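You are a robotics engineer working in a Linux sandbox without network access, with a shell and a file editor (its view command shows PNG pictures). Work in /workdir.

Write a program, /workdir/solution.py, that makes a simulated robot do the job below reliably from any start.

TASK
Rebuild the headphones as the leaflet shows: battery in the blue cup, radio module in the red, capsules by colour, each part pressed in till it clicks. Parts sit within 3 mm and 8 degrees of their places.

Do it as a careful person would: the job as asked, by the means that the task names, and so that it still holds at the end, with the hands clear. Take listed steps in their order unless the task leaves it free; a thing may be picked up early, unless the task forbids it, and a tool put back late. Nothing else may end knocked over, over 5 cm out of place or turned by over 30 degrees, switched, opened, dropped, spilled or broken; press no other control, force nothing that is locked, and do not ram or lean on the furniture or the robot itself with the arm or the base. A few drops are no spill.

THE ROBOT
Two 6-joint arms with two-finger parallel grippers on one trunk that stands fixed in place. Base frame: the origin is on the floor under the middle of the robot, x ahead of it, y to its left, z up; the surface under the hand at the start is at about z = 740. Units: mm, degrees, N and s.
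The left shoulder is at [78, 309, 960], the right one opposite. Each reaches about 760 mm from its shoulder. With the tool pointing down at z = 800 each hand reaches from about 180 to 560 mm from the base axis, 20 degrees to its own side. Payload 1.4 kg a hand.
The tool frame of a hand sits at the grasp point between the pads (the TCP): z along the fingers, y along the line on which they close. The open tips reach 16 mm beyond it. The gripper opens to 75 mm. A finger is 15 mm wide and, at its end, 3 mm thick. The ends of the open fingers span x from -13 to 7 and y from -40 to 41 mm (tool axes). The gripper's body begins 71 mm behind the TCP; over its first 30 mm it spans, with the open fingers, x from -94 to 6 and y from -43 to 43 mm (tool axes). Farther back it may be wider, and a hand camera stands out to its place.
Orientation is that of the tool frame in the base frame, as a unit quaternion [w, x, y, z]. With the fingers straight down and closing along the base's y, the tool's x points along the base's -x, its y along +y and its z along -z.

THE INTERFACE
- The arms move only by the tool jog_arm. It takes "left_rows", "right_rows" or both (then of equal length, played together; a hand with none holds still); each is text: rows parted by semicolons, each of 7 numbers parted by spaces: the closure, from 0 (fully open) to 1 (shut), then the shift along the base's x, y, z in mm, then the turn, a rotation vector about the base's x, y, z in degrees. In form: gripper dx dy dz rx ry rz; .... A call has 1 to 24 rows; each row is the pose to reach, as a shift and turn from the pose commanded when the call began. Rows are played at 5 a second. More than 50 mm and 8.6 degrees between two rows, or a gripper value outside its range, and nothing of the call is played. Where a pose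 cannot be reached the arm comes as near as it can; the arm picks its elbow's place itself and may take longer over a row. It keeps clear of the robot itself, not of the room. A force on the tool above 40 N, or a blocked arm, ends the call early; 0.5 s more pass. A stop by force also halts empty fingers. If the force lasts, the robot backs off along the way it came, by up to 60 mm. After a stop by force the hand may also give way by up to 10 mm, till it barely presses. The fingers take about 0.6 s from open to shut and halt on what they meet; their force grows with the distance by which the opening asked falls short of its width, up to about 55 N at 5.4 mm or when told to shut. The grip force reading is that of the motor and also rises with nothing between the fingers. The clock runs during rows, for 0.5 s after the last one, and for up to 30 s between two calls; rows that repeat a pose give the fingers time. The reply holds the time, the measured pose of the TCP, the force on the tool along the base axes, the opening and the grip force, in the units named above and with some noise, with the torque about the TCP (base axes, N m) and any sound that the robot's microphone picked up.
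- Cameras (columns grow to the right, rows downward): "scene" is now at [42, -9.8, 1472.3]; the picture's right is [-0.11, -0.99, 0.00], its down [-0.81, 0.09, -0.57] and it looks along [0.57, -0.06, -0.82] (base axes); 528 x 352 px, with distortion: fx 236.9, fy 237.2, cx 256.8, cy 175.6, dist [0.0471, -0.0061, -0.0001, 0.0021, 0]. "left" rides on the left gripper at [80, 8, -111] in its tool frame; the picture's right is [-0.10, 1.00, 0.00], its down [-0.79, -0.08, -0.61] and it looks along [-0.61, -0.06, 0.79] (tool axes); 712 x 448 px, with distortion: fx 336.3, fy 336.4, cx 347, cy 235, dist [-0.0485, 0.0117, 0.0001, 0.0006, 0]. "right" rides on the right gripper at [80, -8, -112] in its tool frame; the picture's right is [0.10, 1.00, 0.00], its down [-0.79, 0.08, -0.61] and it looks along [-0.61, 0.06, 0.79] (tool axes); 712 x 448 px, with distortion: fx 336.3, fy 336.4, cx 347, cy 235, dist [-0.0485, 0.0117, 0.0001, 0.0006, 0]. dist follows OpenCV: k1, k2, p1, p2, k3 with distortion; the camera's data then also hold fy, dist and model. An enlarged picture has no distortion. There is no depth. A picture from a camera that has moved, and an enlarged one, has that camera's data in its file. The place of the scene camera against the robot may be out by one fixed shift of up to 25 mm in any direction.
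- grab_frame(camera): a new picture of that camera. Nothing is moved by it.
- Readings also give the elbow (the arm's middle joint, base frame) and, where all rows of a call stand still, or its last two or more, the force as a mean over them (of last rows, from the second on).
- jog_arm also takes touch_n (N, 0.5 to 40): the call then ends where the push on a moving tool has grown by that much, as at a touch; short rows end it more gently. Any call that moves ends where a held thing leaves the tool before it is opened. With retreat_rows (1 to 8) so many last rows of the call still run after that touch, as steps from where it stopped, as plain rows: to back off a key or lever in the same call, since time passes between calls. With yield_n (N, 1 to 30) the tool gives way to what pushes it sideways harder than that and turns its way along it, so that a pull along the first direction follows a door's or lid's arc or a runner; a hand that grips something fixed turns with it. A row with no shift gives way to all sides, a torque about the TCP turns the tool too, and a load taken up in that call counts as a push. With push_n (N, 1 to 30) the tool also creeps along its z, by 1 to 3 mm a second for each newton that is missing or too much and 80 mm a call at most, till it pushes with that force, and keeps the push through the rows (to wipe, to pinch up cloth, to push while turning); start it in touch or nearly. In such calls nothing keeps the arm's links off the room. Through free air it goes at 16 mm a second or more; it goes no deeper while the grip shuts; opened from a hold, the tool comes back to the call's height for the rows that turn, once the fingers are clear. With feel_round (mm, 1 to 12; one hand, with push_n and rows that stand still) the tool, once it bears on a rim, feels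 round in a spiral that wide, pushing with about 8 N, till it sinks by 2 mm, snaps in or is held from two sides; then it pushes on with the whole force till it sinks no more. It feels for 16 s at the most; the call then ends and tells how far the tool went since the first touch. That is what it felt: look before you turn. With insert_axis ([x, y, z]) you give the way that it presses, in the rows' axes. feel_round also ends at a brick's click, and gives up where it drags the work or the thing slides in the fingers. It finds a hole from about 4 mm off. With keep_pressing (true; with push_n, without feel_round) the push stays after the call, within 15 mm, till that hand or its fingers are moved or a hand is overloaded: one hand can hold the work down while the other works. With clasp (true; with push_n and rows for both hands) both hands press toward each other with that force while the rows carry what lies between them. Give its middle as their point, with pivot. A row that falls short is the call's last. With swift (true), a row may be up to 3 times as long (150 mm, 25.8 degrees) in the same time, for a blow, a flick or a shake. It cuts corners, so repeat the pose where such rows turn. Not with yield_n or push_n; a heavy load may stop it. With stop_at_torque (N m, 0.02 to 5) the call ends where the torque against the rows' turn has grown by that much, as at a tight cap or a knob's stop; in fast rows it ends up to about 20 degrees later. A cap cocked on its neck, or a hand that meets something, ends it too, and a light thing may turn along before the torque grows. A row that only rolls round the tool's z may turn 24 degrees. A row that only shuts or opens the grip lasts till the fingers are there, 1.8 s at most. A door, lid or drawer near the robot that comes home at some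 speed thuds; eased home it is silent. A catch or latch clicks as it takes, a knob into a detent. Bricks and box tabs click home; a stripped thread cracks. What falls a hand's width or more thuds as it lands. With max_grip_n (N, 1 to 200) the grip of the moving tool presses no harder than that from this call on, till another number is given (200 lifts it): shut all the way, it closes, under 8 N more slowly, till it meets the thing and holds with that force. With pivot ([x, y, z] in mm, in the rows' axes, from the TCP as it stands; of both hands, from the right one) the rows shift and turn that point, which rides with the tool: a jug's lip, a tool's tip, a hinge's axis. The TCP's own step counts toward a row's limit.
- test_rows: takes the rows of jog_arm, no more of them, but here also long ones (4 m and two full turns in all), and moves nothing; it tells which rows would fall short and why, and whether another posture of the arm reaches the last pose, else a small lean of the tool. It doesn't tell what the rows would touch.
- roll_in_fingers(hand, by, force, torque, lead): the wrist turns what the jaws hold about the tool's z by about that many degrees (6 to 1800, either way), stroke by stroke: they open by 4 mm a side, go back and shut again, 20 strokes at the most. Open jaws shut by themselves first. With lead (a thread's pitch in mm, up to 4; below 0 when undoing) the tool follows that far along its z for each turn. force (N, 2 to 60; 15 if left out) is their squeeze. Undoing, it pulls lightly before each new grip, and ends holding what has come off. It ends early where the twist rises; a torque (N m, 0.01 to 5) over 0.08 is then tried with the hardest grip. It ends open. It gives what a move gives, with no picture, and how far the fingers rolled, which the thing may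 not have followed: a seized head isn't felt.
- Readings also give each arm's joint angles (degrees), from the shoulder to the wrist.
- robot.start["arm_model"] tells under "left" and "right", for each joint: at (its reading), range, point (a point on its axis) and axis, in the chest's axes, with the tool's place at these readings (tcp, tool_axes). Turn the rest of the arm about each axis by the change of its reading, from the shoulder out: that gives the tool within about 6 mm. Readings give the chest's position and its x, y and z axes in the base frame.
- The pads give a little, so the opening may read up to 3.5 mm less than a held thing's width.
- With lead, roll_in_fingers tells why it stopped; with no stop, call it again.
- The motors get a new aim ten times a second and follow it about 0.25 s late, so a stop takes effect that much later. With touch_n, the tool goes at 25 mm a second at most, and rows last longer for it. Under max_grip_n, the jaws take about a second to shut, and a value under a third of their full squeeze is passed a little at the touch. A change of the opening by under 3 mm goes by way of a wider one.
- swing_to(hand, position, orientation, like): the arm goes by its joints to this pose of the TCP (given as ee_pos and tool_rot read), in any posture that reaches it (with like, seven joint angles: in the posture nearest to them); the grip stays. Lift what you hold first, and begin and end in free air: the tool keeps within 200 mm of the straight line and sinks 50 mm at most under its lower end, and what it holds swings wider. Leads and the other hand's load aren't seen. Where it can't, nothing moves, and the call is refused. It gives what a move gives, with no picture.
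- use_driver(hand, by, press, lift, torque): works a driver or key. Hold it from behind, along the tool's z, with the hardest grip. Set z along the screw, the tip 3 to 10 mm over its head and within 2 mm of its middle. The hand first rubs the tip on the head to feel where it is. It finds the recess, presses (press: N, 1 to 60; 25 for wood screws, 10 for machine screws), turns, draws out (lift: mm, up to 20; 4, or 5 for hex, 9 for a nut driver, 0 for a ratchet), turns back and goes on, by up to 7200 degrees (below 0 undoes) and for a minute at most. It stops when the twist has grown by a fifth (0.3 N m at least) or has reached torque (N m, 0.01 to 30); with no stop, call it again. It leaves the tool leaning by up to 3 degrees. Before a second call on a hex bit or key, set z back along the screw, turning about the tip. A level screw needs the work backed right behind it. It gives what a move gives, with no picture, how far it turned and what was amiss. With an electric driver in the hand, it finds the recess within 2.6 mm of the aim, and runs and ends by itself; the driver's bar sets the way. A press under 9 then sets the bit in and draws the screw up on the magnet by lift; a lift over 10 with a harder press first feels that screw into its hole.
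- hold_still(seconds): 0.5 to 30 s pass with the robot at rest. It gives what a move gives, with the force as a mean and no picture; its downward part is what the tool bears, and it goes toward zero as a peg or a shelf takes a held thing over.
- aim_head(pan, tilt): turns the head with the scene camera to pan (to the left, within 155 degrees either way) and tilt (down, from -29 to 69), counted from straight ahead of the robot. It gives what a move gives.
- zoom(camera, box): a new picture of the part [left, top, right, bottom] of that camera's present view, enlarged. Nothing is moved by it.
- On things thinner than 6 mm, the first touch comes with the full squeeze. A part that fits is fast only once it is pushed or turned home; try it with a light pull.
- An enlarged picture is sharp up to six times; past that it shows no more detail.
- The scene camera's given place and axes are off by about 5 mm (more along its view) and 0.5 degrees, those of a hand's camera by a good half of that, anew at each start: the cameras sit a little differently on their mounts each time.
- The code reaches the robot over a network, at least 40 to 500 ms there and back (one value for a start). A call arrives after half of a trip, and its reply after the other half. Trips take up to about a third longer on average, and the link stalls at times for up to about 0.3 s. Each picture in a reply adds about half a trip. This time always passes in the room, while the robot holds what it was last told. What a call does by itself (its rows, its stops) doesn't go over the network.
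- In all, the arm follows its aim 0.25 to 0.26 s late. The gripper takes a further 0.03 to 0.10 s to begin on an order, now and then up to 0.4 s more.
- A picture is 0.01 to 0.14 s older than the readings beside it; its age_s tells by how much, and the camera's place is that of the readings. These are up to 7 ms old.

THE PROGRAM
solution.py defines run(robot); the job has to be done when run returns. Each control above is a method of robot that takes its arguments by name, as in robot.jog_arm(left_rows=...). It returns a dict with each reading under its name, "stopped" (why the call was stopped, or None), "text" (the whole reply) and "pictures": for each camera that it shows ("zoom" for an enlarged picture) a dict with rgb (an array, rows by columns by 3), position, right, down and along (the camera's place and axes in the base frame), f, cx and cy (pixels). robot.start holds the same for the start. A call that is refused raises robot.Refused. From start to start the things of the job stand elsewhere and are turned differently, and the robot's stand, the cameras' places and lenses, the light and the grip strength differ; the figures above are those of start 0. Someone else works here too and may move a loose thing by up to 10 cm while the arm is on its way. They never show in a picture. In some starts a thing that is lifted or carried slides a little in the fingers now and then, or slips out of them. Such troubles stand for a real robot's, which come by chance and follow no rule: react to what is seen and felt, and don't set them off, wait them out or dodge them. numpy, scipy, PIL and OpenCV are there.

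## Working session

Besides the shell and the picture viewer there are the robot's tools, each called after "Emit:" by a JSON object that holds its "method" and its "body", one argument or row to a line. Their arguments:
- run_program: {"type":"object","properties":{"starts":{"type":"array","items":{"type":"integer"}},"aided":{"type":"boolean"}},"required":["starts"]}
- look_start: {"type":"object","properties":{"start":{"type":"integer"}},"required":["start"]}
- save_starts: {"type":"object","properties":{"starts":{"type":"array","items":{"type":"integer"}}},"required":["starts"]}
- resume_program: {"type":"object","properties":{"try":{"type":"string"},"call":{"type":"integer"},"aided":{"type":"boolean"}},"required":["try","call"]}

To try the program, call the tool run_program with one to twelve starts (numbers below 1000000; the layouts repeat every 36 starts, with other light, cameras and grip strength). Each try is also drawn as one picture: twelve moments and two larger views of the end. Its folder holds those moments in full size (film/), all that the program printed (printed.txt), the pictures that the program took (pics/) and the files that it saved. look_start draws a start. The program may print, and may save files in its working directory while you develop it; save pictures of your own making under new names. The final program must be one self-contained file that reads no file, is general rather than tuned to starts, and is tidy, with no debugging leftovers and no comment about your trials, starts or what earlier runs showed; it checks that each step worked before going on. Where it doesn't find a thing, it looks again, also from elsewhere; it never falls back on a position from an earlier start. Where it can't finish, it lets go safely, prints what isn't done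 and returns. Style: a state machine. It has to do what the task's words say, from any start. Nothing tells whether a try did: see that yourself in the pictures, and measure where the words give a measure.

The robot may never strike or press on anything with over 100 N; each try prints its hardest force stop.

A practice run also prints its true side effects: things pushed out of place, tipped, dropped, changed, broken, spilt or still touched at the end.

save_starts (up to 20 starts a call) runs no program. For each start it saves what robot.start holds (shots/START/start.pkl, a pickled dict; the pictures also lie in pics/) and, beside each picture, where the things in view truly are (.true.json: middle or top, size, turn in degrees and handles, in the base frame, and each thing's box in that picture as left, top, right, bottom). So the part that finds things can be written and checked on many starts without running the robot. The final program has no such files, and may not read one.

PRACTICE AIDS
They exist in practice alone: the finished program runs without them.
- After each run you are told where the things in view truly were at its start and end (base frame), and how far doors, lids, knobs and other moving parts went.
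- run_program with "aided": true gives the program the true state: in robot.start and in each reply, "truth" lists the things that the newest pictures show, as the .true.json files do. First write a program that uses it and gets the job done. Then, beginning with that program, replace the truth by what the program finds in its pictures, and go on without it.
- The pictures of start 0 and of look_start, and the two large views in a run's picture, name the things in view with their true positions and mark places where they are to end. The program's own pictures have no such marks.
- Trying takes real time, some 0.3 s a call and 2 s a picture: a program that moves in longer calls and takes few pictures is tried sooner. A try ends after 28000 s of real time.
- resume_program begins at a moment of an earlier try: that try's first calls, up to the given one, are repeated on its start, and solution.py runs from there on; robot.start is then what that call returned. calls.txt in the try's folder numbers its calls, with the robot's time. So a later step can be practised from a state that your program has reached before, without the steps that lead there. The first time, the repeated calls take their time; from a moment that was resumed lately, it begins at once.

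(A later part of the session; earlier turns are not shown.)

```bash
cd /workdir/runs/040_start61; n=$(grep -n "radio module" log.txt | head -1 | cut -d: -f1); sed -n "$n,+175p" log.txt | cut -c1-190
```

```text
    search radio module True at [383.6 -85.2 740. ] 49.5 cpu 0.9
    search baffle ring True at [485.7 265.8 740. ] -0.9 cpu 0.2
    search baffle ring True at [390.7  33.  740. ] 0.7 cpu 0.2
    search blue capsule True at [390.5 252.3 740. ] 2.3 cpu 0.3
    search red capsule True at [ 353.  -216.3  740. ] 0.6 cpu 0.3
    search ear pad True at [640.4 205.9 740. ] -1.9 cpu 0.3
    search ear pad True at [ 573.3 -172.8  740. ] -5.0 cpu 0.3
    search cushion True at [ 429.8 -168.7  740. ] -50.5 cpu 1.3
STATE calibrate real 29
  #9 t24 l n24 [0.00 250.5 -458.2 -84.1 2.4 -16.5 -72.7]  [499.9, 61.8, 859.8] F [-10.0, 5.5, -0.9] o 74.9  
  #10 t26 l n4 [0.00 0.0 0.0 -9.1 -0.0 0.0 0.0]  [500.5, 61.0, 851.0] F [4.9, -2.7, 1.0] o 74.9  
    travel [-3.5 -0.4 -4.2  0.5  0.5 -0.6]
  #12 grab_frame left
    mount True [-0.99  2.75 -1.16 -0.01 -0.04  0.02]
    confirm frame True share 0.84 n 322 chi 6 [12.2 19.9 10.   6.5 -1.4  0.3] at [512.   25.9 740. ] -87.4
  #13 t29 l n1 [0.00 -0.1 0.2 11.6 0.0 0.1 -0.0]  [499.1, 61.6, 857.5] F [-2.0, 1.7, -1.1] o 74.9  
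  #14 t34 l n17 [0.00 -17.2 -71.7 -10.0 -5.7 -14.4 44.3]  [482.6, -10.7, 851.4] F [-3.8, 2.9, 0.0] o 74.9  
    travel [ 0.6  0.   1.1  0.5 -0.4  0.3]
  #16 grab_frame left
    confirm frame True share 0.84 n 349 chi 6 [-0.1 -3.2  0.1 -0.2 -0.6  0.1] at [511.5  28.1 740. ] -87.4
  #17 t36 l n2 [0.00 0.2 0.1 16.4 0.0 -0.0 -0.0]  [482.9, -10.6, 862.4] F [-0.4, 0.8, -1.0] o 74.9  
  #18 t42 l n24 [0.00 63.2 113.8 -15.3 12.2 -3.6 -88.4]  [546.7, 102.4, 854.8] F [0.7, 0.4, -0.3] o 74.9  
  #19 t43 l n1 [0.00 0.0 0.0 -0.8 0.0 0.0 0.0]  [546.7, 102.3, 854.8] F [-0.1, 0.1, 0.6] o 74.9  
    travel [ 0.4  3.4 -2.8 -0.3  0.7 -0.1]
  #21 grab_frame left
    confirm frame True share 0.88 n 353 chi 4 [-1.6 -2.1  0.2 -0.1 -0.1 -0.1] at [511.6  29.7 740. ] -87.4
  #22 t46 l n5 [0.00 -0.1 0.1 67.3 -0.0 0.0 0.2]  [544.6, 102.9, 911.9] F [-4.5, 1.0, -3.8] o 74.9  
  #23 t52 l n24 [0.00 -290.9 442.1 20.0 0.5 25.6 118.1]  [256.3, 547.4, 936.0] F [0.6, 1.8, 0.3] o 74.9  
  #24 t53 l n3 [0.00 0.0 0.0 0.0 -0.0 0.0 0.0]  [256.3, 547.4, 936.0] F [1.3, 0.9, -0.5] o 74.9  
    travel [-0.6 -2.8  6.1  0.3  0.6  0.4]
  #25 t59 r n24 [0.00 237.4 484.6 -83.5 -2.7 -26.8 75.3]  [485.7, -35.8, 861.2] F [-0.5, -0.6, 0.2] o 74.9  
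  #26 t61 r n5 [0.00 -4.7 17.5 -15.8 0.3 -0.5 1.9]  [483.8, -18.8, 844.8] F [0.6, 0.2, 1.3] o 74.9  
    travel [-2.9  4.4 -2.7 -0.7  0.1  0.7]
  #28 grab_frame right
    mount True [ 1.21 -0.7  -3.34 -0.22 -0.23  0.09]
    confirm frame True share 0.79 n 349 chi 10 [ 10.5  15.  -12.   -2.5  -3.9   1. ] at [521.4  34.4 740. ] -87.3
  #29 t67 r n16 [0.00 62.2 -68.0 -8.6 -2.7 3.2 46.8]  [541.1, -85.3, 835.2] F [-9.9, -2.8, -0.6] o 74.9  
    travel [ 6.3 -4.8  1.1  0.8 -0.1 -0.5]
  #31 grab_frame right
    confirm frame True share 0.68 n 289 chi 5 [-2.8  1.9  1.8  0.1  0.   0.3] at [522.4  33.9 740. ] -87.4
  #32 t70 r n2 [0.00 -5.4 -2.4 17.8 0.1 -0.1 -0.0]  [537.9, -86.5, 847.8] F [3.1, 1.3, -0.9] o 74.9  
  #33 t75 r n24 [0.00 -80.7 137.0 -15.3 -3.7 -5.9 -89.9]  [456.8, 48.1, 839.1] F [-1.8, -1.7, 0.3] o 74.9  
    travel [-3.3  2.9 -1.4  0.4  0.2 -0.1]
  #35 grab_frame right
    confirm frame True share 0.81 n 328 chi 5 [-0.6  1.6  2.4  0.3 -0.4 -0. ] at [523.2  34.4 740. ] -87.4
STATE plan real 93
STATE approach real 93 left battery 22 pitch 10 blue 
  #36 t79 r n5 [0.00 -18.0 -15.8 70.5 0.0 0.0 0.0]  [439.9, 32.5, 901.4] F [-3.4, -5.2, -2.1] o 74.9  
  #37 t85 r n24 [0.00 -145.0 -521.8 27.6 13.7 22.4 -31.3]  [296.4, -487.9, 933.6] F [-0.6, 2.1, -0.2] o 74.9  
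  #38 t86 r n6 [0.00 -37.0 -14.3 2.4 1.7 1.5 -2.8]  [259.0, -503.2, 934.7] F [-0.2, 0.5, -0.2] o 74.9  
    travel [-3.4 -1.8  4.6  0.2  0.   0.1]
  #39 t92 l n24 [0.47 131.0 -378.1 -115.3 4.0 -6.9 -136.8]  [387.5, 169.4, 821.8] F [-5.8, 1.7, 0.9] o 40.1  
  #40 t94 l n2 [0.47 0.0 0.0 -9.1 0.0 -0.0 0.0]  [387.0, 169.1, 813.9] F [0.4, 0.4, 1.5] o 40.1  
    travel [-0.5 -1.9 -2.   0.   0.5 -1.2]
  #42 grab_frame left
    confirm battery True share 1.00 n 72 chi 4 [ 0.7 -2.8  1.2 -0.1 -0.1  0.4] at [379.5 177.4 740. ] -91.7
    around baffle ring False at [488.6 272.7 740. ] -0.6 cpu 0.0
    around blue capsule False at [393.3 258.9 740. ] 2.3 cpu 0.1
  #43 t97 l n3 [0.47 -3.3 -2.6 -22.9 0.1 0.8 -1.0]  [383.1, 166.1, 792.9] F [-3.3, 2.1, 1.6] o 40.1  
  #45 grab_frame left
    confirm battery True share 0.99 n 71 chi 2 [ 0.3 -0.5  0.1  0.  -0.1  0.3] at [379.5 177.1 740. ] -91.5
    around baffle ring False at [488.4 272.5 740. ] -0.6 cpu 0.0
    around blue capsule False at [393.1 258.8 740. ] 2.3 cpu 0.1
STATE grasp real 113
  #46 t101 l n7 [0.47 0.4 -0.1 -24.7 -0.2 0.1 0.1]  [385.8, 165.3, 767.6] F [-0.4, -0.5, 0.0] o 40.1  
  #47 t102 l n1 [0.47 -1.6 1.1 0.0 -0.1 0.1 0.2]  [383.3, 165.9, 766.4] F [1.7, -0.6, 0.2] o 40.1  
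  #48 t103 l n3 [1.00 0.0 0.0 0.0 0.0 0.0 0.0]  [383.2, 166.0, 766.0] F [0.7, -0.8, 0.6] o 21.2  
STATE lift real 116
  #49 t105 l n4 [1.00 0.9 -1.6 19.5 0.3 -0.0 -0.4]  [382.0, 165.6, 781.3] F [0.2, 1.1, -2.0] o 21.2  
  #51 grab_frame left
    held True share 1.00 n 38 change [ 0.6  0.   0.2 -0.   0.1 -0.2] vs nominal [ 1.6  0.  -2.2 -0.   0.1 -0.2]
STATE carry real 122
  #52 t108 l n2 [1.00 -1.3 -0.3 27.0 0.3 0.6 -0.1]  [380.3, 165.8, 808.6] F [-4.9, 2.0, 0.7] o 21.2  
  #53 t110 l n11 [1.00 142.3 -85.9 0.6 -1.1 -0.7 4.4]  [528.0, 77.1, 812.3] F [-2.6, 1.2, -1.2] o 21.2  
    travel [-3.5  2.3  1.2  0.2 -0.   0.6]
STATE align real 127
  #55 grab_frame left
    confirm frame True share 0.81 n 244 chi 3 [-0.2  1.6 -0.   0.  -0.   0.3] at [522.9  32.9 740. ] -87.2
  #56 t115 l n9 [1.00 -2.3 2.6 -31.9 0.2 -0.0 0.9]  [519.5, 80.7, 777.9] F [1.5, -0.8, -0.2] o 21.2  
  #57 t116 l n1 [1.00 3.8 -0.5 0.0 -0.1 -0.5 -0.0]  [524.4, 79.7, 780.4] F [-4.9, 3.1, -0.4] o 21.2  
STATE align real 135
  #59 grab_frame left
    confirm frame True share 0.78 n 219 chi 2 [-0.6  0.4 -0.5 -0.1 -0.   0.2] at [522.9  32.9 740. ] -87.2
STATE insert real 139
  #60 t118 l n1 [1.00 0.7 0.8 -2.0 0.0 0.0 0.0]  [524.7, 80.7, 780.0] F [-4.7, 1.1, 0.7] o 21.2  
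        rest [ 1.1  0.9 -9.9 -0.   0.3  0. ] lag [-5.4  0.7  1.6]
  #61 t119 l n1 [1.00 0.7 0.5 -2.0 0.0 0.0 0.0]  [525.8, 80.3, 779.4] F [-0.9, 1.6, 0.9] o 21.2  
        rest [ 0.1  1.4 -9.2  0.   0.3  0. ] lag [-5.  -0.3  3. ]
  #62 t120 l n1 [1.00 0.1 0.8 -2.0 0.0 0.0 0.0]  [525.2, 80.9, 776.6] F [-8.2, 4.7, 1.4] o 21.2  
        rest [ 0.9  1.1 -6.5 -0.   0.1  0.1] lag [-5.7 -0.5  2.2]
  #63 t121 l n1 [1.00 0.5 0.6 -2.0 0.0 0.0 0.0]  [525.3, 81.9, 774.2] F [-2.4, 1.3, 1.0] o 21.2  
        rest [ 1.1  0.8 -4.1 -0.1  0.   0.2] lag [-6.1 -0.1  1.8]
  #64 t122 l n1 [1.00 0.7 0.5 -2.0 0.0 0.0 0.0]  [526.2, 81.9, 772.3] F [-5.2, 2.3, 2.7] o 21.2  
        rest [ 0.3  1.  -2.1 -0.1  0.2  0.2] lag [-5.9 -0.6  1.9]
  #65 t123 l n1 [1.00 0.2 0.6 -2.0 0.0 0.0 0.0]  [526.6, 82.5, 771.5] F [1.0, -1.1, 1.0] o 21.2  
        rest [-0.1  0.5 -1.3 -0.   0.3  0.1] lag [-5.7 -0.7  3.1]
  #66 t124 l n1 [1.00 -0.1 0.3 -2.0 0.0 0.0 0.0]  [525.9, 81.0, 769.7] F [-3.8, 2.4, 3.2] o 21.2  ['heard: snap']
        rest [-0.2  0.5  0.5 -0.   0.3  0.1] lag [-6.3 -2.5  3.3]
STATE release real 147
  #67 t125 l n2 [1.00 0.0 0.0 -3.0 0.0 0.0 0.0]  [526.1, 81.5, 769.7] F [-3.6, 1.3, 2.3] o 21.2  
  #68 t127 l n3 [0.52 0.0 0.0 0.0 0.0 0.0 0.0]  [527.0, 82.7, 769.1] F [-0.7, -1.1, 1.7] o 36.0  
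  #69 t129 l n6 [0.52 -4.8 -1.1 50.5 -0.1 0.3 0.1]  [522.6, 84.1, 807.5] F [9.6, -5.3, -2.2] o 36.0  
STATE inspect real 152
  #71 grab_frame left
    confirm frame True share 0.84 n 304 chi 2 [0.3 0.7 0.5 0.1 0.1 0.1] at [523.4  32.6 740. ] -87.1
    CLICKED True off [0.1 0 0 0 0 0]
    TRUTH bare headphone frame [584.0, 36.0, 753.0] -87.0 0 [740.0, 766.0] [ 0. 56. 13.]
    TRUTH headphone battery [525.0, 96.0, 751.0] 93.0 0 [744.0, 757.0] [-63.    0.2  11. ]
STATE plan real 155
STATE approach real 155 right radio module 22 pitch 26 red 
  #72 t133 l n8 [0.52 -13.3 4.6 104.8 0.3 0.5 -0.1]  [510.6, 88.7, 920.2] F [-10.0, 5.7, -1.8] o 36.0  
  #73 t138 l n24 [0.52 -269.1 452.0 24.6 -2.3 7.2 132.6]  [240.4, 541.8, 941.7] F [1.4, 2.1, 0.4] o 36.0  
  #74 t139 l n2 [0.52 0.0 0.0 0.0 0.0 0.0 0.0]  [240.4, 541.8, 941.7] F [0.8, 1.1, 0.3] o 36.0  
    travel [ 3.1 -1.9  1.3  0.7  0.   0.4]
  #75 t145 r n23 [0.47 135.2 412.2 -135.6 2.8 -29.2 93.0]  [395.3, -90.4, 803.6] F [0.8, -0.6, 0.7] o 40.0  
    travel [-2.2  1.1 -4.7 -0.1  0.3  0.4]
  #77 grab_frame right
    confirm radio module True share 0.86 n 62 chi 0 [ 0.5 -0.   0.5 -0.1 -0.1  0.2] at [387.9 -80.1 740. ] 50.2
    around red capsule False at [ 357.4 -210.8  740. ] 0.9 cpu 0.2
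  #78 t149 r n4 [0.47 -1.6 1.6 -26.0 -0.1 0.2 0.4]  [392.8, -89.3, 777.1] F [-1.1, 0.1, 0.5] o 40.0  
  #80 grab_frame right
    confirm radio module True share 0.89 n 64 chi 2 [-0.2  0.9 -0.2  0.  -0.1  0.1] at [387.4 -79.9 740. ] 50.2
    around baffle ring False at [394.1  38.8 740. ] 0.5 cpu 0.0
    around red capsule False at [ 357.  -210.6  740. ] 0.8 cpu 0.1
STATE grasp real 173
  #81 t152 r n6 [0.47 0.1 1.2 -22.9 0.0 -0.2 0.3]  [393.7, -86.8, 755.5] F [-0.5, -1.1, 2.5] o 40.0  
  #82 t154 r n3 [1.00 0.0 0.0 0.0 0.0 0.0 0.0]  [393.5, -86.7, 754.3] F [0.5, 0.4, 0.8] o 20.9  
STATE lift real 177
  #83 t156 r n4 [1.00 -0.3 0.8 19.4 0.2 0.1 0.1]  [389.7, -88.6, 767.9] F [0.6, -0.5, -1.4] o 20.9  
  #85 grab_frame right
    held True share 0.86 n 36 change [ 0.2  0.1  0.   0.1  0.3 -0. ] vs nominal [ 1.5  0.1 -0.8  0.1  0.3 -0. ]
STATE carry real 182
  #86 t158 r n2 [1.00 -3.8 -1.8 27.4 -0.2 0.4 0.0]  [385.1, -91.0, 796.3] F [-4.5, -2.4, 0.4] o 20.9  
  #87 t162 r n13 [1.00 147.6 55.1 3.5 2.3 1.9 42.5]  [522.0, -39.1, 780.7] F [2.8, 2.5, -2.9] o 20.9  ["SHORT (row 13: the arm can't take that pose from this posture; short by 3.0 mm and 0.0
    NOTE travel failed [16.5  2.9 25.1  1.9 -3.2 -0.2]
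STATE put_back real 187
STATE carry real 187
  #88 t163 r n2 [1.00 -5.2 -3.0 25.1 -0.0 -0.0 0.0]  [521.3, -40.1, 817.2] F [3.9, 1.6, -2.3] o 20.9  
  #89 t166 r n13 [1.00 -121.1 -47.0 -6.7 -1.2 -6.1 -43.0]  [400.2, -87.7, 814.9] F [-2.9, -2.6, -0.5] o 20.9  
    travel [ -5.4   0.  -16.2   0.9   2.8  -0.2]
STATE set_down real 192
  #90 t168 r n6 [1.00 -0.0 0.1 -35.1 0.0 -0.0 0.0]  [402.5, -86.8, 784.7] F [-2.9, -1.4, 0.6] o 20.9  
  #91 t170 r n3 [1.00 0.0 0.0 -8.0 0.0 0.0 0.0]  [406.3, -83.5, 778.9] F [-2.7, -2.4, 2.6] o 20.9  
  #92 t171 r n3 [1.00 0.0 0.0 -8.0 0.0 0.0 0.0]  [408.4, -84.4, 771.6] F [2.0, 1.2, 1.6] o 20.9  
  #93 t172 r n3 [1.00 0.0 0.0 -8.0 0.0 0.0 0.0]  [407.7, -83.5, 763.8] F [0.6, -0.7, 3.5] o 20.9  
  #94 t174 r n3 [1.00 0.0 0.0 -8.0 0.0 0.0 0.0]  [407.3, -83.7, 754.9] F [-0.1, 0.0, 0.8] o 20.9  
  #95 t174 r n1 [1.00 0.0 0.0 -2.2 0.0 0.0 0.0]  [407.7, -83.8, 754.4] F [-0.8, -0.1, 3.7] o 20.9  
  #96 t175 r n1 [1.00 0.0 0.0 -2.0 0.0 0.0 0.0]  [407.6, -83.2, 754.5] F [-0.9, -0.6, 4.0] o 20.9  
  #97 t176 r n1 [1.00 0.0 0.0 -2.0 0.0 0.0 0.0]  [408.0, -83.3, 754.5] F [-1.5, -0.9, 4.7] o 20.9  
  #98 t178 r n3 [0.52 0.0 0.0 0.0 0.0 0.0 0.0]  [409.3, -82.3, 754.0] F [-1.6, -0.5, 2.0] o 35.8  
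  #99 t180 r n6 [0.52 9.1 5.2 56.9 0.8 -1.3 -0.1]  [413.9, -79.4, 800.6] F [4.6, 2.1, -1.9] o 35.8  
STATE review real 205
  #101 grab_frame right
    confirm radio module True share 0.90 n 65 chi 0 [ 0.3  0.4  0.  -0.  -0.1  0.3] at [401.3 -75.2 740. ] 50.7
STATE plan real 207
STATE approach real 207 right radio module 34 pitch 19 red 
  #102 t183 r n4 [0.31 5.1 2.5 50.8 -0.1 -0.1 -0.1]  [419.5, -77.7, 851.2] F [-0.2, -0.7, -1.8] o 51.8  
  #103 t188 r n19 [0.31 -8.7 0.7 -42.6 -1.0 6.3 -89.4]  [411.8, -75.7, 815.4] F [0.4, 0.2, 1.2] o 51.8  
    travel [-6.5 -2.8 -8.8  0.5  0.7 -0.4]
  #105 grab_frame right
    confirm radio module True share 0.75 n 54 chi 7 [-0.3 -3.5  0.4 -0.1 -0.  -0.2] at [401.8 -76.4 740. ] 50.6
    around ear pad False at [ 577.5 -167.7  740. ] -4.7 cpu 0.1
    around baffle ring False at [394.2  37.9 740. ] 0.4 cpu 0.0
  #106 t191 r n4 [0.31 -4.1 -4.8 -30.4 0.1 0.7 -0.7]  [406.7, -80.6, 785.1] F [0.7, 1.6, 0.9] o 51.8  
  #108 grab_frame right
    confirm radio module True share 0.64 n 46 chi 1 [ 0.5  1.2 -0.1  0.   0.   0.1] at [401.9 -75.9 740. ] 50.5
    around ear pad False at [ 577.4 -167.5  740. ] -4.7 cpu 0.1
    around baffle ring False at [394.1  38.1 740. ] 0.3 cpu 0.0
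    around cushion False at [ 433.5 -163.5  740. ] -50.5 cpu 0.5
STATE grasp real 221
  #109 t196 r n6 [0.31 1.0 0.2 -23.1 0.3 -0.2 -0.1]  [409.5, -80.4, 761.9] F [0.7, -0.4, 1.3] o 51.8  
  #110 t197 r n3 [1.00 0.0 0.0 0.0 0.0 0.0 0.0]  [408.7, -80.8, 759.8] F [0.8, 1.0, 2.1] o 32.7  
STATE lift real 225
  #111 t198 r n3 [1.00 0.0 -0.5 17.8 -0.2 0.3 -0.3]  [405.8, -82.8, 772.2] F [0.1, 0.2, -0.2] o 32.7  
  #113 grab_frame right
    held True share 0.62 n 30 change [ 0.8  0.   0.1 -0.  -0.   0.1] vs nominal [ 0.8  0.  -2.3 -0.  -0.   0.1]
```

```bash
cd /workdir/runs/040_start61; grep -n "#87 " log.txt | cut -c1-400; n=$(grep -n "#113 grab" log.txt | head -1 | cut -d: -f1); sed -n "$n,+25p" log.txt | cut -c1-300;  n=$(grep -n "#155 grab" log.txt | head -1 | cut -d: -f1); sed -n "$n,+62p" log.txt | cut -c1-190
```

```text
143:  #87 t162 r n13 [1.00 147.6 55.1 3.5 2.3 1.9 42.5]  [522.0, -39.1, 780.7] F [2.8, 2.5, -2.9] o 20.9  ["SHORT (row 13: the arm can't take that pose from this posture; short by 3.0 mm and 0.0 degrees)"]
  #113 grab_frame right
    held True share 0.62 n 30 change [ 0.8  0.   0.1 -0.  -0.   0.1] vs nominal [ 0.8  0.  -2.3 -0.  -0.   0.1]
STATE carry real 230
  #114 t201 r n2 [1.00 -2.9 -1.8 27.7 -0.3 0.8 -0.3]  [403.6, -84.0, 800.2] F [-0.2, 0.1, -2.5] o 32.7  
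  #115 t205 r n13 [1.00 128.9 48.1 -0.6 2.5 1.8 42.5]  [539.8, -31.6, 811.3] F [-2.6, -1.2, 3.5] o 32.7  
    travel [-5.  -3.1 -4.9 -0.4  1.4  0.7]
STATE align real 236
  #117 grab_frame right
    confirm frame False share 0.09 n 35 chi -1 [ 1.2  2.2  0.4 -0.1 -0.1 -0.1] at [523.1  32.3 740. ] -87.2
    confirm frame True share 0.85 n 336 chi 3 [  6.8 -12.6  -2.6   0.   -0.1  -0. ] at [513.6  26.5 740. ] -87.6
STATE carry real 239
  #118 t209 r n6 [1.00 -18.2 -10.6 -7.4 -0.5 1.4 0.7]  [516.8, -45.6, 798.1] F [-12.0, -7.3, 0.1] o 32.7  
    travel [ 5.3  3.3  6.7  1.  -1.5  0.1]
STATE align real 242
  #120 grab_frame right
    confirm frame False share 0.12 n 47 chi -1 [-4.  -1.2 -0.1  0.2 -0.3 -0.3] at [513.6  26.5 740. ] -87.6
    confirm frame True share 0.78 n 292 chi 3 [-6.1 11.9  2.4 -0.1  0.   0. ] at [522.9  31.9 740. ] -87.3
STATE carry real 247
  #121 t212 r n1 [1.00 -2.6 -1.2 9.0 0.1 -0.1 0.0]  [513.1, -46.9, 799.5] F [3.4, 3.0, -0.6] o 32.7  
  #122 t214 r n6 [1.00 20.3 11.7 -0.1 1.0 -1.2 0.1]  [522.8, -40.0, 782.6] F [7.2, 3.5, -3.4] o 32.7  
    NOTE travel failed [11.5  4.9 25.2  1.7 -3.4 -0.3]
STATE put_back real 250
STATE carry real 250
  #123 t215 r n2 [1.00 -16.9 -7.9 0.8 -1.7 3.4 0.3]  [522.7, -39.9, 810.6] F [-9.4, -4.7, 1.3] o 32.7  
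  #124 t218 r n13 [1.00 -108.8 -38.7 -2.8 -1.7 -6.3 -42.0]  [403.4, -84.6, 796.5] F [-2.6, -2.6, -1.1] o 32.7  
    travel [ 4.8  4.1  8.8  0.3 -1.4 -0.3]
  #155 grab_frame left
    held True share 0.57 n 27 change [-0.2 -0.  -0.  -0.   0.   0.1] vs nominal [-2.5 -0.  -1.9 -0.   0.   0.1]
STATE carry real 307
  #156 t269 l n2 [1.00 -2.2 1.0 27.0 0.5 0.3 -0.0]  [387.1, -90.0, 816.3] F [-1.1, 0.4, -1.8] o 33.1  
  #157 t273 l n13 [1.00 128.0 41.4 -1.7 -3.3 1.6 41.5]  [515.2, -53.1, 823.2] F [-2.3, 2.1, 0.9] o 33.1  
    travel [ 3.1  3.4  0.2 -0.  -0.3  0.6]
STATE align real 312
  #159 grab_frame left
    confirm frame True share 0.72 n 263 chi 3 [ 0.5 -1.3 -0.   0.1  0.1  0.3] at [522.5  32.  740. ] -87.3
  #160 t277 l n9 [1.00 2.1 2.6 -33.0 0.1 -0.4 0.8]  [517.8, -50.9, 790.5] F [-0.6, 0.0, 1.1] o 33.1  
STATE align real 319
  #162 grab_frame left
    confirm frame True share 0.68 n 233 chi 4 [ 0.7  0.3 -0.4  0.  -0.  -0. ] at [522.7  31.9 740. ] -87.3
STATE insert real 322
  #163 t280 l n1 [1.00 -0.3 0.3 -2.0 0.0 0.0 0.0]  [517.1, -50.1, 788.3] F [-0.2, 0.8, 0.1] o 33.1  
        rest [ 0.2 -0.2 -8.2  0.   0.2 -0.1] lag [0.2 0.1 0.1]
  #164 t280 l n1 [1.00 0.1 -0.1 -2.0 0.0 0.0 0.0]  [516.4, -49.9, 785.7] F [-2.1, 2.7, 0.5] o 33.1  
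        rest [ 0.8 -0.7 -5.7 -0.2 -0.  -0.3] lag [-0.6  0.4 -0.5]
  #165 t282 l n1 [1.00 0.5 -0.4 -2.0 0.0 0.0 0.0]  [516.9, -49.5, 782.5] F [-3.4, 2.0, 0.3] o 33.1  
        rest [ 0.5 -0.8 -2.6 -0.2 -0.1 -0.2] lag [-0.6  1.2 -1.7]
  #166 t282 l n1 [1.00 0.3 -0.5 -2.0 0.0 0.0 0.0]  [517.0, -50.1, 781.1] F [-1.8, 2.1, 1.4] o 33.1  
        rest [-0.  -0.7 -1.1 -0.2 -0.  -0.2] lag [-0.8  1.1 -1.1]
  #167 t283 l n1 [1.00 -0.0 -0.4 -2.0 0.0 0.0 0.0]  [518.1, -50.8, 781.1] F [-2.8, 2.3, 1.4] o 33.1  
        rest [-1.1  0.  -1.  -0.2  0.1 -0.3] lag [0.4 0.8 0.9]
  #168 t284 l n1 [1.00 -0.7 0.0 -2.0 0.0 0.0 0.0]  [517.2, -52.8, 780.5] F [-8.9, 7.5, 3.2] o 33.1  
        rest [-1.4  0.5 -0.4 -0.1  0.1 -0.3] lag [ 0.1 -1.2  2.3]
  #169 t285 l n1 [1.00 -0.8 0.3 -2.0 0.0 0.0 0.0]  [518.9, -51.7, 780.3] F [1.2, -0.4, 0.5] o 33.1  ['heard: snap']
        rest [-2.   0.9 -0.1 -0.1  0.2 -0.3] lag [ 2.7 -0.4  4.1]
STATE release real 331
  #170 t286 l n2 [1.00 0.0 0.0 -3.0 0.0 0.0 0.0]  [519.5, -52.4, 779.8] F [0.2, -1.1, 3.5] o 33.1  ['heard: pop']
  #171 t288 l n3 [0.36 0.0 0.0 0.0 0.0 0.0 0.0]  [518.4, -51.9, 776.4] F [0.3, 0.0, 2.2] o 47.6  
  #172 t290 l n5 [0.36 2.5 -0.7 48.0 0.0 -0.2 0.2]  [517.2, -49.9, 811.2] F [-0.1, -1.1, -2.0] o 47.6  
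STATE inspect real 337
    CLICKED False off [0.1 0 0 0 0 0]
    TRUTH bare headphone frame [584.0, 36.0, 753.0] -87.0 0 [740.0, 766.0] [ 0. 56. 13.]
    TRUTH radio module [532.0, -30.0, 761.0] -87.0 0 [754.0, 767.0] [63.2  0.6 21. ]
STATE review real 337
  #174 grab_frame left
    confirm radio module False share 0.44 n 32 chi -1 [ -0.7 -12.8   3.    0.8   0.7   0.5] at [525.6 -31.1 744. ] 92.7
    confirm radio module False share 0.42 n 30 chi -1 [ -1.1 -10.5   5.   -0.    0.7   0.6] at [525.6 -31.1 744. ] 92.7
    search radio module False at [525.6 -31.1 744. ] 92.7 cpu 0.6
STATE plan real 341
STATE hunt real 341
  #175 t294 l n8 [0.36 -1.8 1.9 105.7 0.3 0.5 0.1]  [518.1, -51.3, 928.8] F [3.7, -2.0, 0.2] o 47.6  
  #176 t300 l n24 [0.36 -166.4 555.1 16.8 -3.6 25.4 33.4]  [354.1, 506.6, 940.6] F [-2.3, -1.8, -2.0] o 47.6  
  #177 t303 l n9 [0.36 -106.0 35.5 4.0 -2.7 5.5 7.7]  [248.4, 542.1, 942.4] F [0.7, 1.0, 0.1] o 47.6  
    travel [-4.1 -1.3  5.6 -0.3 -0.2  0. ]
  #178 grab_frame scene
    confirm frame True share 0.90 n 427 chi 3 [-0.1  2.7  0.1  0.2 -0.1  0.8] at [525.4  32.1 740. ] -86.5
    confirm radio module False share 0.47 n 34 chi -1 [-1.  -8.7  0.9  0.3  0.5  0.4] at [525.6 -31.1 744. ] 92.7
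    confirm baffle ring True share 1.00 n 178 chi 0 [-0.1  0.   0.1  0.  -0.1 -0. ] at [488.6 271.3 740. ] -1.4
    confirm baffle ring True share 1.00 n 172 chi 0 [ 0.   0.   0.   0.  -0.1  0. ] at [394.1  38.4 740. ] 0.3
    confirm blue capsule True share 0.88 n 98 chi 0 [ 0.1 -0.1  0.   0.1  0.1 -0. ] at [393.3 257.8 740. ] 2.1
    confirm red capsule True share 0.90 n 101 chi 0 [-0.  0.  0. -0. -0. -0.] at [ 357.  -211.1  740. ] 0.5
    confirm ear pad True share 0.99 n 94 chi 0 [-0.1  0.  -0.1 -0.1  0.1 -0. ] at [643.3 211.8 740. ] -2.2
    confirm ear pad True share 0.90 n 86 chi 0 [-0.1  0.1 -0.1 -0.   0.1  0. ] at [ 577.1 -167.4  740. ] -4.5
    confirm cushion True share 0.94 n 68 chi 0 [ 0.   0.   0.  -0.1  0.   0.1] at [ 433.2 -163.3  740. ] -50.6
    search radio module False at [525.6 -31.1 744. ] 92.7 cpu 0.7
    search radio module False at [525.6 -31.1 744. ] 92.7 cpu 0.7
STATE plan real 356
STATE scan real 356
  #183 t312 r n24 [0.00 207.5 430.0 -104.0 -2.3 -15.4 75.3]  [472.6, -71.6, 849.0] F [-0.3, -0.2, 1.6] o 74.8  
    travel [ 0.8  1.6 -5.9 -0.2  0.3 -0.1]
```

```bash
cd /workdir/runs/040_start5015; n=$(grep -n "pop" log.txt | head -1 | cut -d: -f1); sed -n "$((n-55)),+125p" log.txt | cut -c1-190
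```

```text
  #284 t413 l n24 [0.54 -180.1 505.2 17.5 -3.1 27.1 46.2]  [333.7, 500.7, 939.7] F [3.3, 2.2, 1.6] o 34.6  
  #285 t415 l n8 [0.54 -92.5 29.5 3.9 -3.3 4.9 10.3]  [241.5, 532.3, 944.8] F [2.1, 0.2, 0.4] o 34.6  
    travel [-3.  -2.2 -3.1 -0.4  0.8  0.3]
  #286 t421 r n22 [0.49 367.4 243.0 -131.1 -3.4 -27.6 65.4]  [625.3, -260.0, 817.6] F [5.3, 0.3, 1.3] o 37.9  
    travel [-2.6  1.1 -8.1  0.   1.   0.2]
  #288 grab_frame right
    confirm ear pad True share 0.96 n 78 chi 9 [ 2.1 -1.1  0.9  0.  -0.1 -0. ] at [ 644.3 -293.5  740. ] 2.0
  #289 t424 r n4 [0.49 -0.7 0.1 -29.0 -0.0 0.8 -0.3]  [621.1, -259.4, 784.8] F [0.3, -0.1, -0.1] o 37.9  
  #291 grab_frame right
    confirm ear pad True share 0.96 n 86 chi 5 [ 0.8 -0.2  0.3 -0.   0.3 -0. ] at [ 644.7 -293.3  740. ] 1.9
STATE grasp real 567
  #292 t427 r n5 [0.49 4.0 0.2 -18.9 0.1 -0.7 -0.4]  [625.9, -259.4, 769.4] F [-1.7, -0.7, 0.5] o 37.9  
  #293 t428 r n1 [0.49 -0.6 0.1 -2.8 -0.0 0.3 -0.2]  [624.5, -258.9, 762.6] F [-10.1, -1.9, 0.8] o 37.9  
  #294 t428 r n1 [0.49 0.3 -0.2 2.1 -0.1 -0.2 0.1]  [623.3, -259.5, 761.7] F [7.6, 0.3, -1.7] o 37.9  
  #295 t429 r n1 [0.49 1.1 0.2 2.7 0.2 -0.2 0.0]  [622.9, -259.7, 760.7] F [-5.6, 0.1, -0.9] o 37.9  
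  #296 t431 r n3 [1.00 0.0 0.0 0.0 0.0 0.0 0.0]  [623.3, -259.5, 761.0] F [0.2, -0.2, -0.8] o 20.4  
STATE lift real 573
  #297 t432 r n2 [1.00 -6.0 0.2 9.2 -0.3 1.4 0.1]  [615.8, -259.7, 768.0] F [1.6, 0.6, -0.5] o 20.0  
  #299 grab_frame right
    held True share 0.81 n 62 change [ 2.6  0.4 -0.2  0.4 -0.9  1. ] vs nominal [-1.1  0.4 -3.5  0.4 -0.9  1. ]
STATE carry real 578
  #300 t435 r n5 [1.00 -22.5 -1.4 63.0 0.0 1.8 -0.0]  [595.0, -261.6, 833.0] F [14.4, 0.5, -0.7] o 20.0  
  #301 t440 r n18 [1.00 -73.5 127.4 -0.9 -5.8 -2.0 -53.0]  [523.6, -133.0, 838.5] F [-2.2, -1.8, -0.4] o 20.0  
    travel [ 2.9 -0.1  4.5 -1.  -0.7 -0.3]
STATE align real 586
  #303 grab_frame right
    confirm frame True share 0.79 n 183 chi 3 [-0.5 -0.4 -0.6 -0.2  0.1 -0.1] at [516.6 -99.  740. ] -91.6
  #304 t444 r n9 [1.00 2.9 0.2 -34.0 -0.9 -0.5 -0.4]  [526.9, -132.1, 805.1] F [-0.5, -0.8, 0.5] o 19.7  
STATE align real 593
  #306 grab_frame right
    confirm frame True share 0.80 n 161 chi 3 [ 0.  -0.   0.2 -0.3 -0.2  0. ] at [516.7 -98.9 740. ] -91.6
STATE insert real 597
  #307 t446 r n1 [1.00 -0.1 -0.3 -2.0 0.0 0.0 0.0]  [525.8, -132.4, 802.5] F [-5.2, -3.3, 1.2] o 19.6  
        rest [ 0.9 -0.3 -4.6 -0.3 -0.1  0.1] lag [-0.5  0.7 -0. ]
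  #308 t447 r n1 [1.00 0.5 -0.2 -2.0 0.0 0.0 0.0]  [526.3, -132.3, 801.4] F [0.4, 0.0, 0.1] o 19.6  
        rest [ 0.4 -0.4 -3.5 -0.3  0.1  0.1] lag [-0.6  1.   0.9]
  #309 t448 r n1 [1.00 0.3 -0.2 -2.0 0.0 0.0 0.0]  [526.4, -132.9, 799.9] F [0.9, -0.9, 1.3] o 19.6  
        rest [ 0.4 -0.  -2.  -0.3  0.1  0.1] lag [-0.7  0.6  1.4]
  #310 t449 r n1 [1.00 0.2 -0.0 -2.0 0.0 0.0 0.0]  [526.8, -134.0, 799.3] F [-7.1, -3.4, 1.9] o 19.6  
        rest [ 0.2  0.6 -1.4 -0.2  0.1  0.3] lag [-0.6 -0.5  2.8]
  #311 t450 r n1 [1.00 0.1 0.4 -2.0 0.0 0.0 0.0]  [526.4, -133.1, 798.5] F [-1.2, -0.1, 1.3] o 19.6  
        rest [ 0.4  0.2 -0.6 -0.2  0.   0.2] lag [-1.1  0.   4. ]
  #312 t451 r n1 [1.00 0.2 0.1 -2.0 0.0 0.0 0.0]  [526.6, -133.0, 798.0] F [-3.9, -1.4, 3.3] o 19.6  
        rest [ 0.2  0.1 -0.1 -0.2  0.   0.2] lag [-1.1  0.   5.5]
  #313 t452 r n1 [1.00 0.1 0.1 -2.0 0.0 0.0 0.0]  [526.6, -133.1, 798.1] F [-2.7, -1.6, 3.1] o 19.6  
        rest [ 0.2  0.2 -0.2 -0.2  0.   0.2] lag [-1.2 -0.1  7.6]
  #314 t452 r n1 [1.00 0.0 0.0 -2.0 0.0 0.0 0.0]  [526.5, -132.8, 798.2] F [1.3, 1.6, 3.9] o 19.6  
        rest [ 0.2  0.1 -0.3 -0.2  0.1  0.2] lag [-1.3  0.2  9.7]
  #315 t453 r n1 [1.00 0.0 0.0 -2.4 0.0 0.0 0.0]  [526.7, -133.1, 798.3] F [-1.9, -0.6, 5.0] o 19.6  
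        rest [ 0.1  0.2 -0.4 -0.2  0.   0.1] lag [-1.1 -0.1 12.2]
  #316 t454 r n2 [1.00 0.0 0.0 -3.0 0.0 0.0 0.0]  [526.5, -133.5, 797.5] F [2.0, 2.2, 5.2] o 19.6  ['heard: snap']
        rest [ 0.3  0.5  0.5 -0.1 -0.   0.1] lag [-1.3 -0.5 14.4]
STATE release real 614
  #317 t455 r n1 [1.00 0.0 0.0 2.4 0.0 0.0 0.0]  [526.5, -133.4, 797.6] F [-1.1, -2.5, 3.8] o 19.6  
  #318 t457 r n3 [0.54 0.0 0.0 0.0 0.0 0.0 0.0]  [529.4, -131.7, 794.4] F [-2.3, -0.1, 2.1] o 33.9  
  #319 t459 r n6 [0.54 1.7 1.2 53.8 -0.0 -0.5 0.0]  [527.5, -132.1, 829.8] F [-0.2, -0.2, -1.3] o 33.9  ['heard: pop']
STATE inspect real 621
    CLICKED False off [0.1 0 0 0 0 0]
    TRUTH bare headphone frame [568.0, -99.0, 753.0] -92.0 0 [740.0, 766.0] [ 0. 56. 13.]
    TRUTH ear pad [514.0, -34.0, 788.0] -117.0 0 [775.0, 801.0] [-63.1  -0.2  48. ]
    TRUTH ear pad [510.0, -159.0, 795.0] -64.0 2 [780.0, 809.0] [62.   0.1 55. ]
STATE review real 621
  #321 grab_frame right
    confirm ear pad True share 0.73 n 68 chi 1 [ 0.2 -5.   0.5  0.5  0.6 -0. ] at [ 514.6 -162.3  776. ] -51.8
STATE plan real 624
STATE approach real 624 right ear pad 20.2 pitch 0 red 
  #322 t462 r n1 [0.49 -2.0 -0.5 12.2 -0.5 0.7 -0.3]  [526.4, -132.5, 846.4] F [-0.2, -0.7, -0.8] o 37.7  
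  #323 t465 r n12 [0.49 -49.5 -54.7 -1.0 17.1 18.6 -21.4]  [477.0, -185.7, 845.8] F [2.2, 1.7, -1.0] o 37.7  
    travel [ 1.4 -2.6  5.   0.6 -0.5 -0.4]
  #325 grab_frame right
    confirm ear pad True share 0.68 n 63 chi 2 [ 0.8  0.8  0.1  0.2 -0.1  0. ] at [ 514.6 -162.3  776. ] -51.6
    around cushion False at [406.4 -71.6 740. ] 3.7 cpu 0.3
  #326 t468 r n3 [0.49 2.3 -2.8 -17.2 0.6 -0.7 -0.3]  [479.6, -188.9, 833.6] F [1.3, 1.9, 1.0] o 37.7  
  #328 grab_frame right
    confirm ear pad True share 0.67 n 61 chi 1 [ 0.7  0.   0.   0.2 -0.   0. ] at [ 514.6 -162.4  776. ] -51.6
    around cushion False at [406.3 -71.5 740. ] 3.7 cpu 0.2
STATE grasp real 639
  #329 t472 r n8 [0.49 -0.2 -0.1 -28.3 0.1 0.4 0.2]  [480.1, -188.1, 806.6] F [-8.9, -1.7, 1.3] o 37.7  
  #330 t474 r n3 [1.00 0.0 0.0 0.0 0.0 0.0 0.0]  [480.5, -189.1, 805.8] F [-1.2, -0.1, 1.5] o 20.2  
STATE lift real 644
  #331 t476 r n5 [1.00 1.5 -0.4 25.4 0.2 -0.6 -0.3]  [478.3, -190.0, 816.5] F [1.9, 0.2, -3.8] o 19.9  
  #333 grab_frame right
    held True share 0.64 n 48 change [-2.9 -1.   2.5  0.7 -5.6 -0.1] vs nominal [-1.8 -1.   3.   0.7 -5.6 -0.1]
    NOTE slid [-2.9 -1.   2.5  0.7 -5.6 -0.1]
STATE carry real 652
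  #334 t478 r n2 [1.00 -2.4 -1.0 28.5 -0.3 0.8 0.0]  [470.2, -194.8, 842.0] F [-7.5, -0.3, -3.6] o 20.0  
  #335 t480 r n6 [1.00 6.3 5.1 -0.2 4.0 2.5 0.0]  [478.8, -192.3, 847.1] F [-3.5, 0.4, -3.1] o 19.9  
    travel [ 5.5  7.3  7.3  2.2 -0.9  0.4]
STATE align real 658
  #337 grab_frame right
    held True share 0.68 n 52 change [-1.2 -0.5  2.5  1.4 -1.5  0.6] vs nominal [-2.9 -1.5  5.5  2.1 -7.1  0.4]
    NOTE slid [-1.2 -0.5  2.5  1.4 -1.5  0.6]
    confirm frame False share 0.15 n 24 chi -1 [ 0.9  5.4  0.4  0.3  0.1 -1.9] at [519.5 -95.9 740. ] -91.4
    confirm frame False share 0.33 n 71 chi -1 [22.5 14.5  1.6 -0.6 -1.6  0.5] at [519.5 -95.9 740. ] -91.4
    search frame False at [519.5 -95.9 740. ] -91.4 cpu 3.5
STATE put_back real 667
STATE carry real 667
  #338 t487 r n1 [1.00 0.1 -0.1 9.9 -0.0 -0.0 -0.0]  [478.7, -192.3, 854.3] F [-4.4, -0.6, -4.2] o 19.7  
  #339 t489 r n7 [1.00 1.8 4.1 -36.9 4.4 -1.1 -0.3]  [484.1, -188.8, 824.2] F [-1.0, 0.5, -1.4] o 19.7  
    travel [-3.4  0.5 -4.1  0.2  0.4  0. ]
STATE set_down real 682
  #340 t490 r n4 [1.00 -0.1 -0.1 -23.8 0.0 -0.0 -0.0]  [493.4, -184.6, 808.7] F [-0.4, -0.7, 1.8] o 19.5  
  #341 t492 r n3 [1.00 0.0 0.0 -8.0 0.0 0.0 0.0]  [494.3, -184.8, 807.1] F [1.1, 0.5, 3.1] o 19.5  
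  #342 t493 r n3 [1.00 0.0 0.0 -8.0 0.0 0.0 0.0]  [494.3, -184.6, 806.9] F [1.0, -0.6, 6.1] o 19.5  
STATE put_back real 690
STATE carry real 690
  #343 t495 r n5 [1.00 10.3 4.3 71.3 1.7 -3.0 0.1]  [490.5, -185.0, 844.1] F [3.0, 0.2, -3.4] o 19.5  
  #344 t497 r n9 [1.00 -42.9 -72.3 -36.1 -1.7 3.6 -14.8]  [451.8, -255.8, 821.1] F [4.2, -1.1, -0.6] o 19.5  
    travel [-0.5 -1.1 -1.9 -0.1  0.8 -0.4]
STATE set_down real 699
  #345 t499 r n4 [1.00 -0.1 -0.1 -21.6 0.0 -0.0 -0.0]  [463.1, -253.2, 807.2] F [-0.2, 0.2, 0.6] o 19.5  
  #346 t500 r n3 [1.00 0.0 0.0 -8.0 0.0 0.0 0.0]  [463.2, -252.8, 806.7] F [5.7, -0.5, 4.2] o 19.5  
STATE put_back real 705
STATE carry real 705
  #347 t502 r n5 [1.00 11.5 3.1 63.6 1.4 -2.7 0.0]  [455.9, -252.6, 846.5] F [-0.2, 1.1, -3.7] o 19.5  
  #348 t505 r n12 [1.00 26.7 12.3 -32.3 0.2 2.8 41.5]  [493.2, -235.6, 827.9] F [-12.0, -1.7, -0.2] o 19.4  
    travel [-3.2 -3.3 -5.  -2.1 -0.5  0.9]
STATE set_down real 716
  #349 t507 r n5 [1.00 -0.1 -0.1 -24.3 0.0 -0.0 -0.0]  [496.3, -234.3, 818.2] F [-3.4, -1.3, 3.4] o 19.3  
  #350 t508 r n3 [1.00 0.0 0.0 -8.0 0.0 0.0 0.0]  [496.9, -233.7, 813.8] F [-5.1, -1.9, 4.5] o 19.3  
  #351 t509 r n3 [1.00 0.0 0.0 -8.0 0.0 0.0 0.0]  [496.7, -233.8, 813.4] F [4.2, -0.8, 8.4] o 19.3  
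STATE put_back real 726
STATE carry real 726
  #352 t511 r n5 [1.00 -8.2 0.1 71.5 1.9 -1.3 0.3]  [483.8, -239.2, 845.2] F [1.4, 0.4, -4.2] o 19.3  
  #353 t514 r n13 [1.00 5.1 19.6 -39.5 -6.6 2.0 -38.2]  [489.8, -222.4, 818.6] F [0.5, -0.2, 0.4] o 19.3  
    travel [-0.2  7.4  1.1  1.9 -0.3 -0.5]
```

```bash
cd /workdir/runs; grep -l "pop" */log.txt | tr '\n' ' '; echo; ls -d */ | wc -l; for f in $(grep -l "pop" 0[2-4]*/log.txt); do echo "== $f"; grep -n "STATE\|pop" $f | grep -B2 "pop" | cut -c1-150; done; ls 037_start60; head -30 037_start60/calls.txt | cut -c1-200
```

```text
014_start0/log.txt 015_start7/log.txt 030_start54/log.txt 040_start5015/log.txt 040_start61/log.txt 
165
== 030_start54/log.txt
167:STATE align real 214
170:STATE insert real 218
187:  #102 t150 r n3 [0.31 0.0 0.0 0.0 0.0 0.0 0.0]  [575.9, -50.2, 766.7] F [-1.3, -1.2, 1.8] o 51.6  ['heard: pop']
== 040_start5015/log.txt
524:STATE insert real 597
545:STATE release real 614
548:  #319 t459 r n6 [0.54 1.7 1.2 53.8 -0.0 -0.5 0.0]  [527.5, -132.1, 829.8] F [-0.2, -0.2, -1.3] o 33.9  ['heard: pop']
== 040_start61/log.txt
265:STATE insert real 322
280:STATE release real 331
281:  #170 t286 l n2 [1.00 0.0 0.0 -3.0 0.0 0.0 0.0]  [519.5, -52.4, 779.8] F [0.2, -1.1, 3.5] o 33.1  ['heard: pop']
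calls.txt
film
film.png
pics
printed.txt
solution.py
1 1.3 s aim_head
2 5.9 s jog_arm
3 9.2 s jog_arm
4 9.5 s grab_frame
5 10.0 s zoom
6 10.7 s zoom
7 11.2 s zoom
8 11.7 s zoom
9 22.6 s jog_arm
10 23.9 s jog_arm
11 25.3 s hold_still
12 25.6 s grab_frame
13 27.9 s jog_arm
14 31.8 s jog_arm
15 33.1 s hold_still
16 33.4 s grab_frame
17 34.8 s jog_arm
18 40.6 s jog_arm
19 42.0 s hold_still
20 42.3 s grab_frame
21 44.4 s jog_arm
22 50.1 s jog_arm
23 51.3 s jog_arm
24 57.0 s jog_arm
25 59.2 s jog_arm
26 60.6 s hold_still
27 60.9 s grab_frame
28 63.1 s jog_arm
29 67.2 s jog_arm
30 68.5 s hold_still
```

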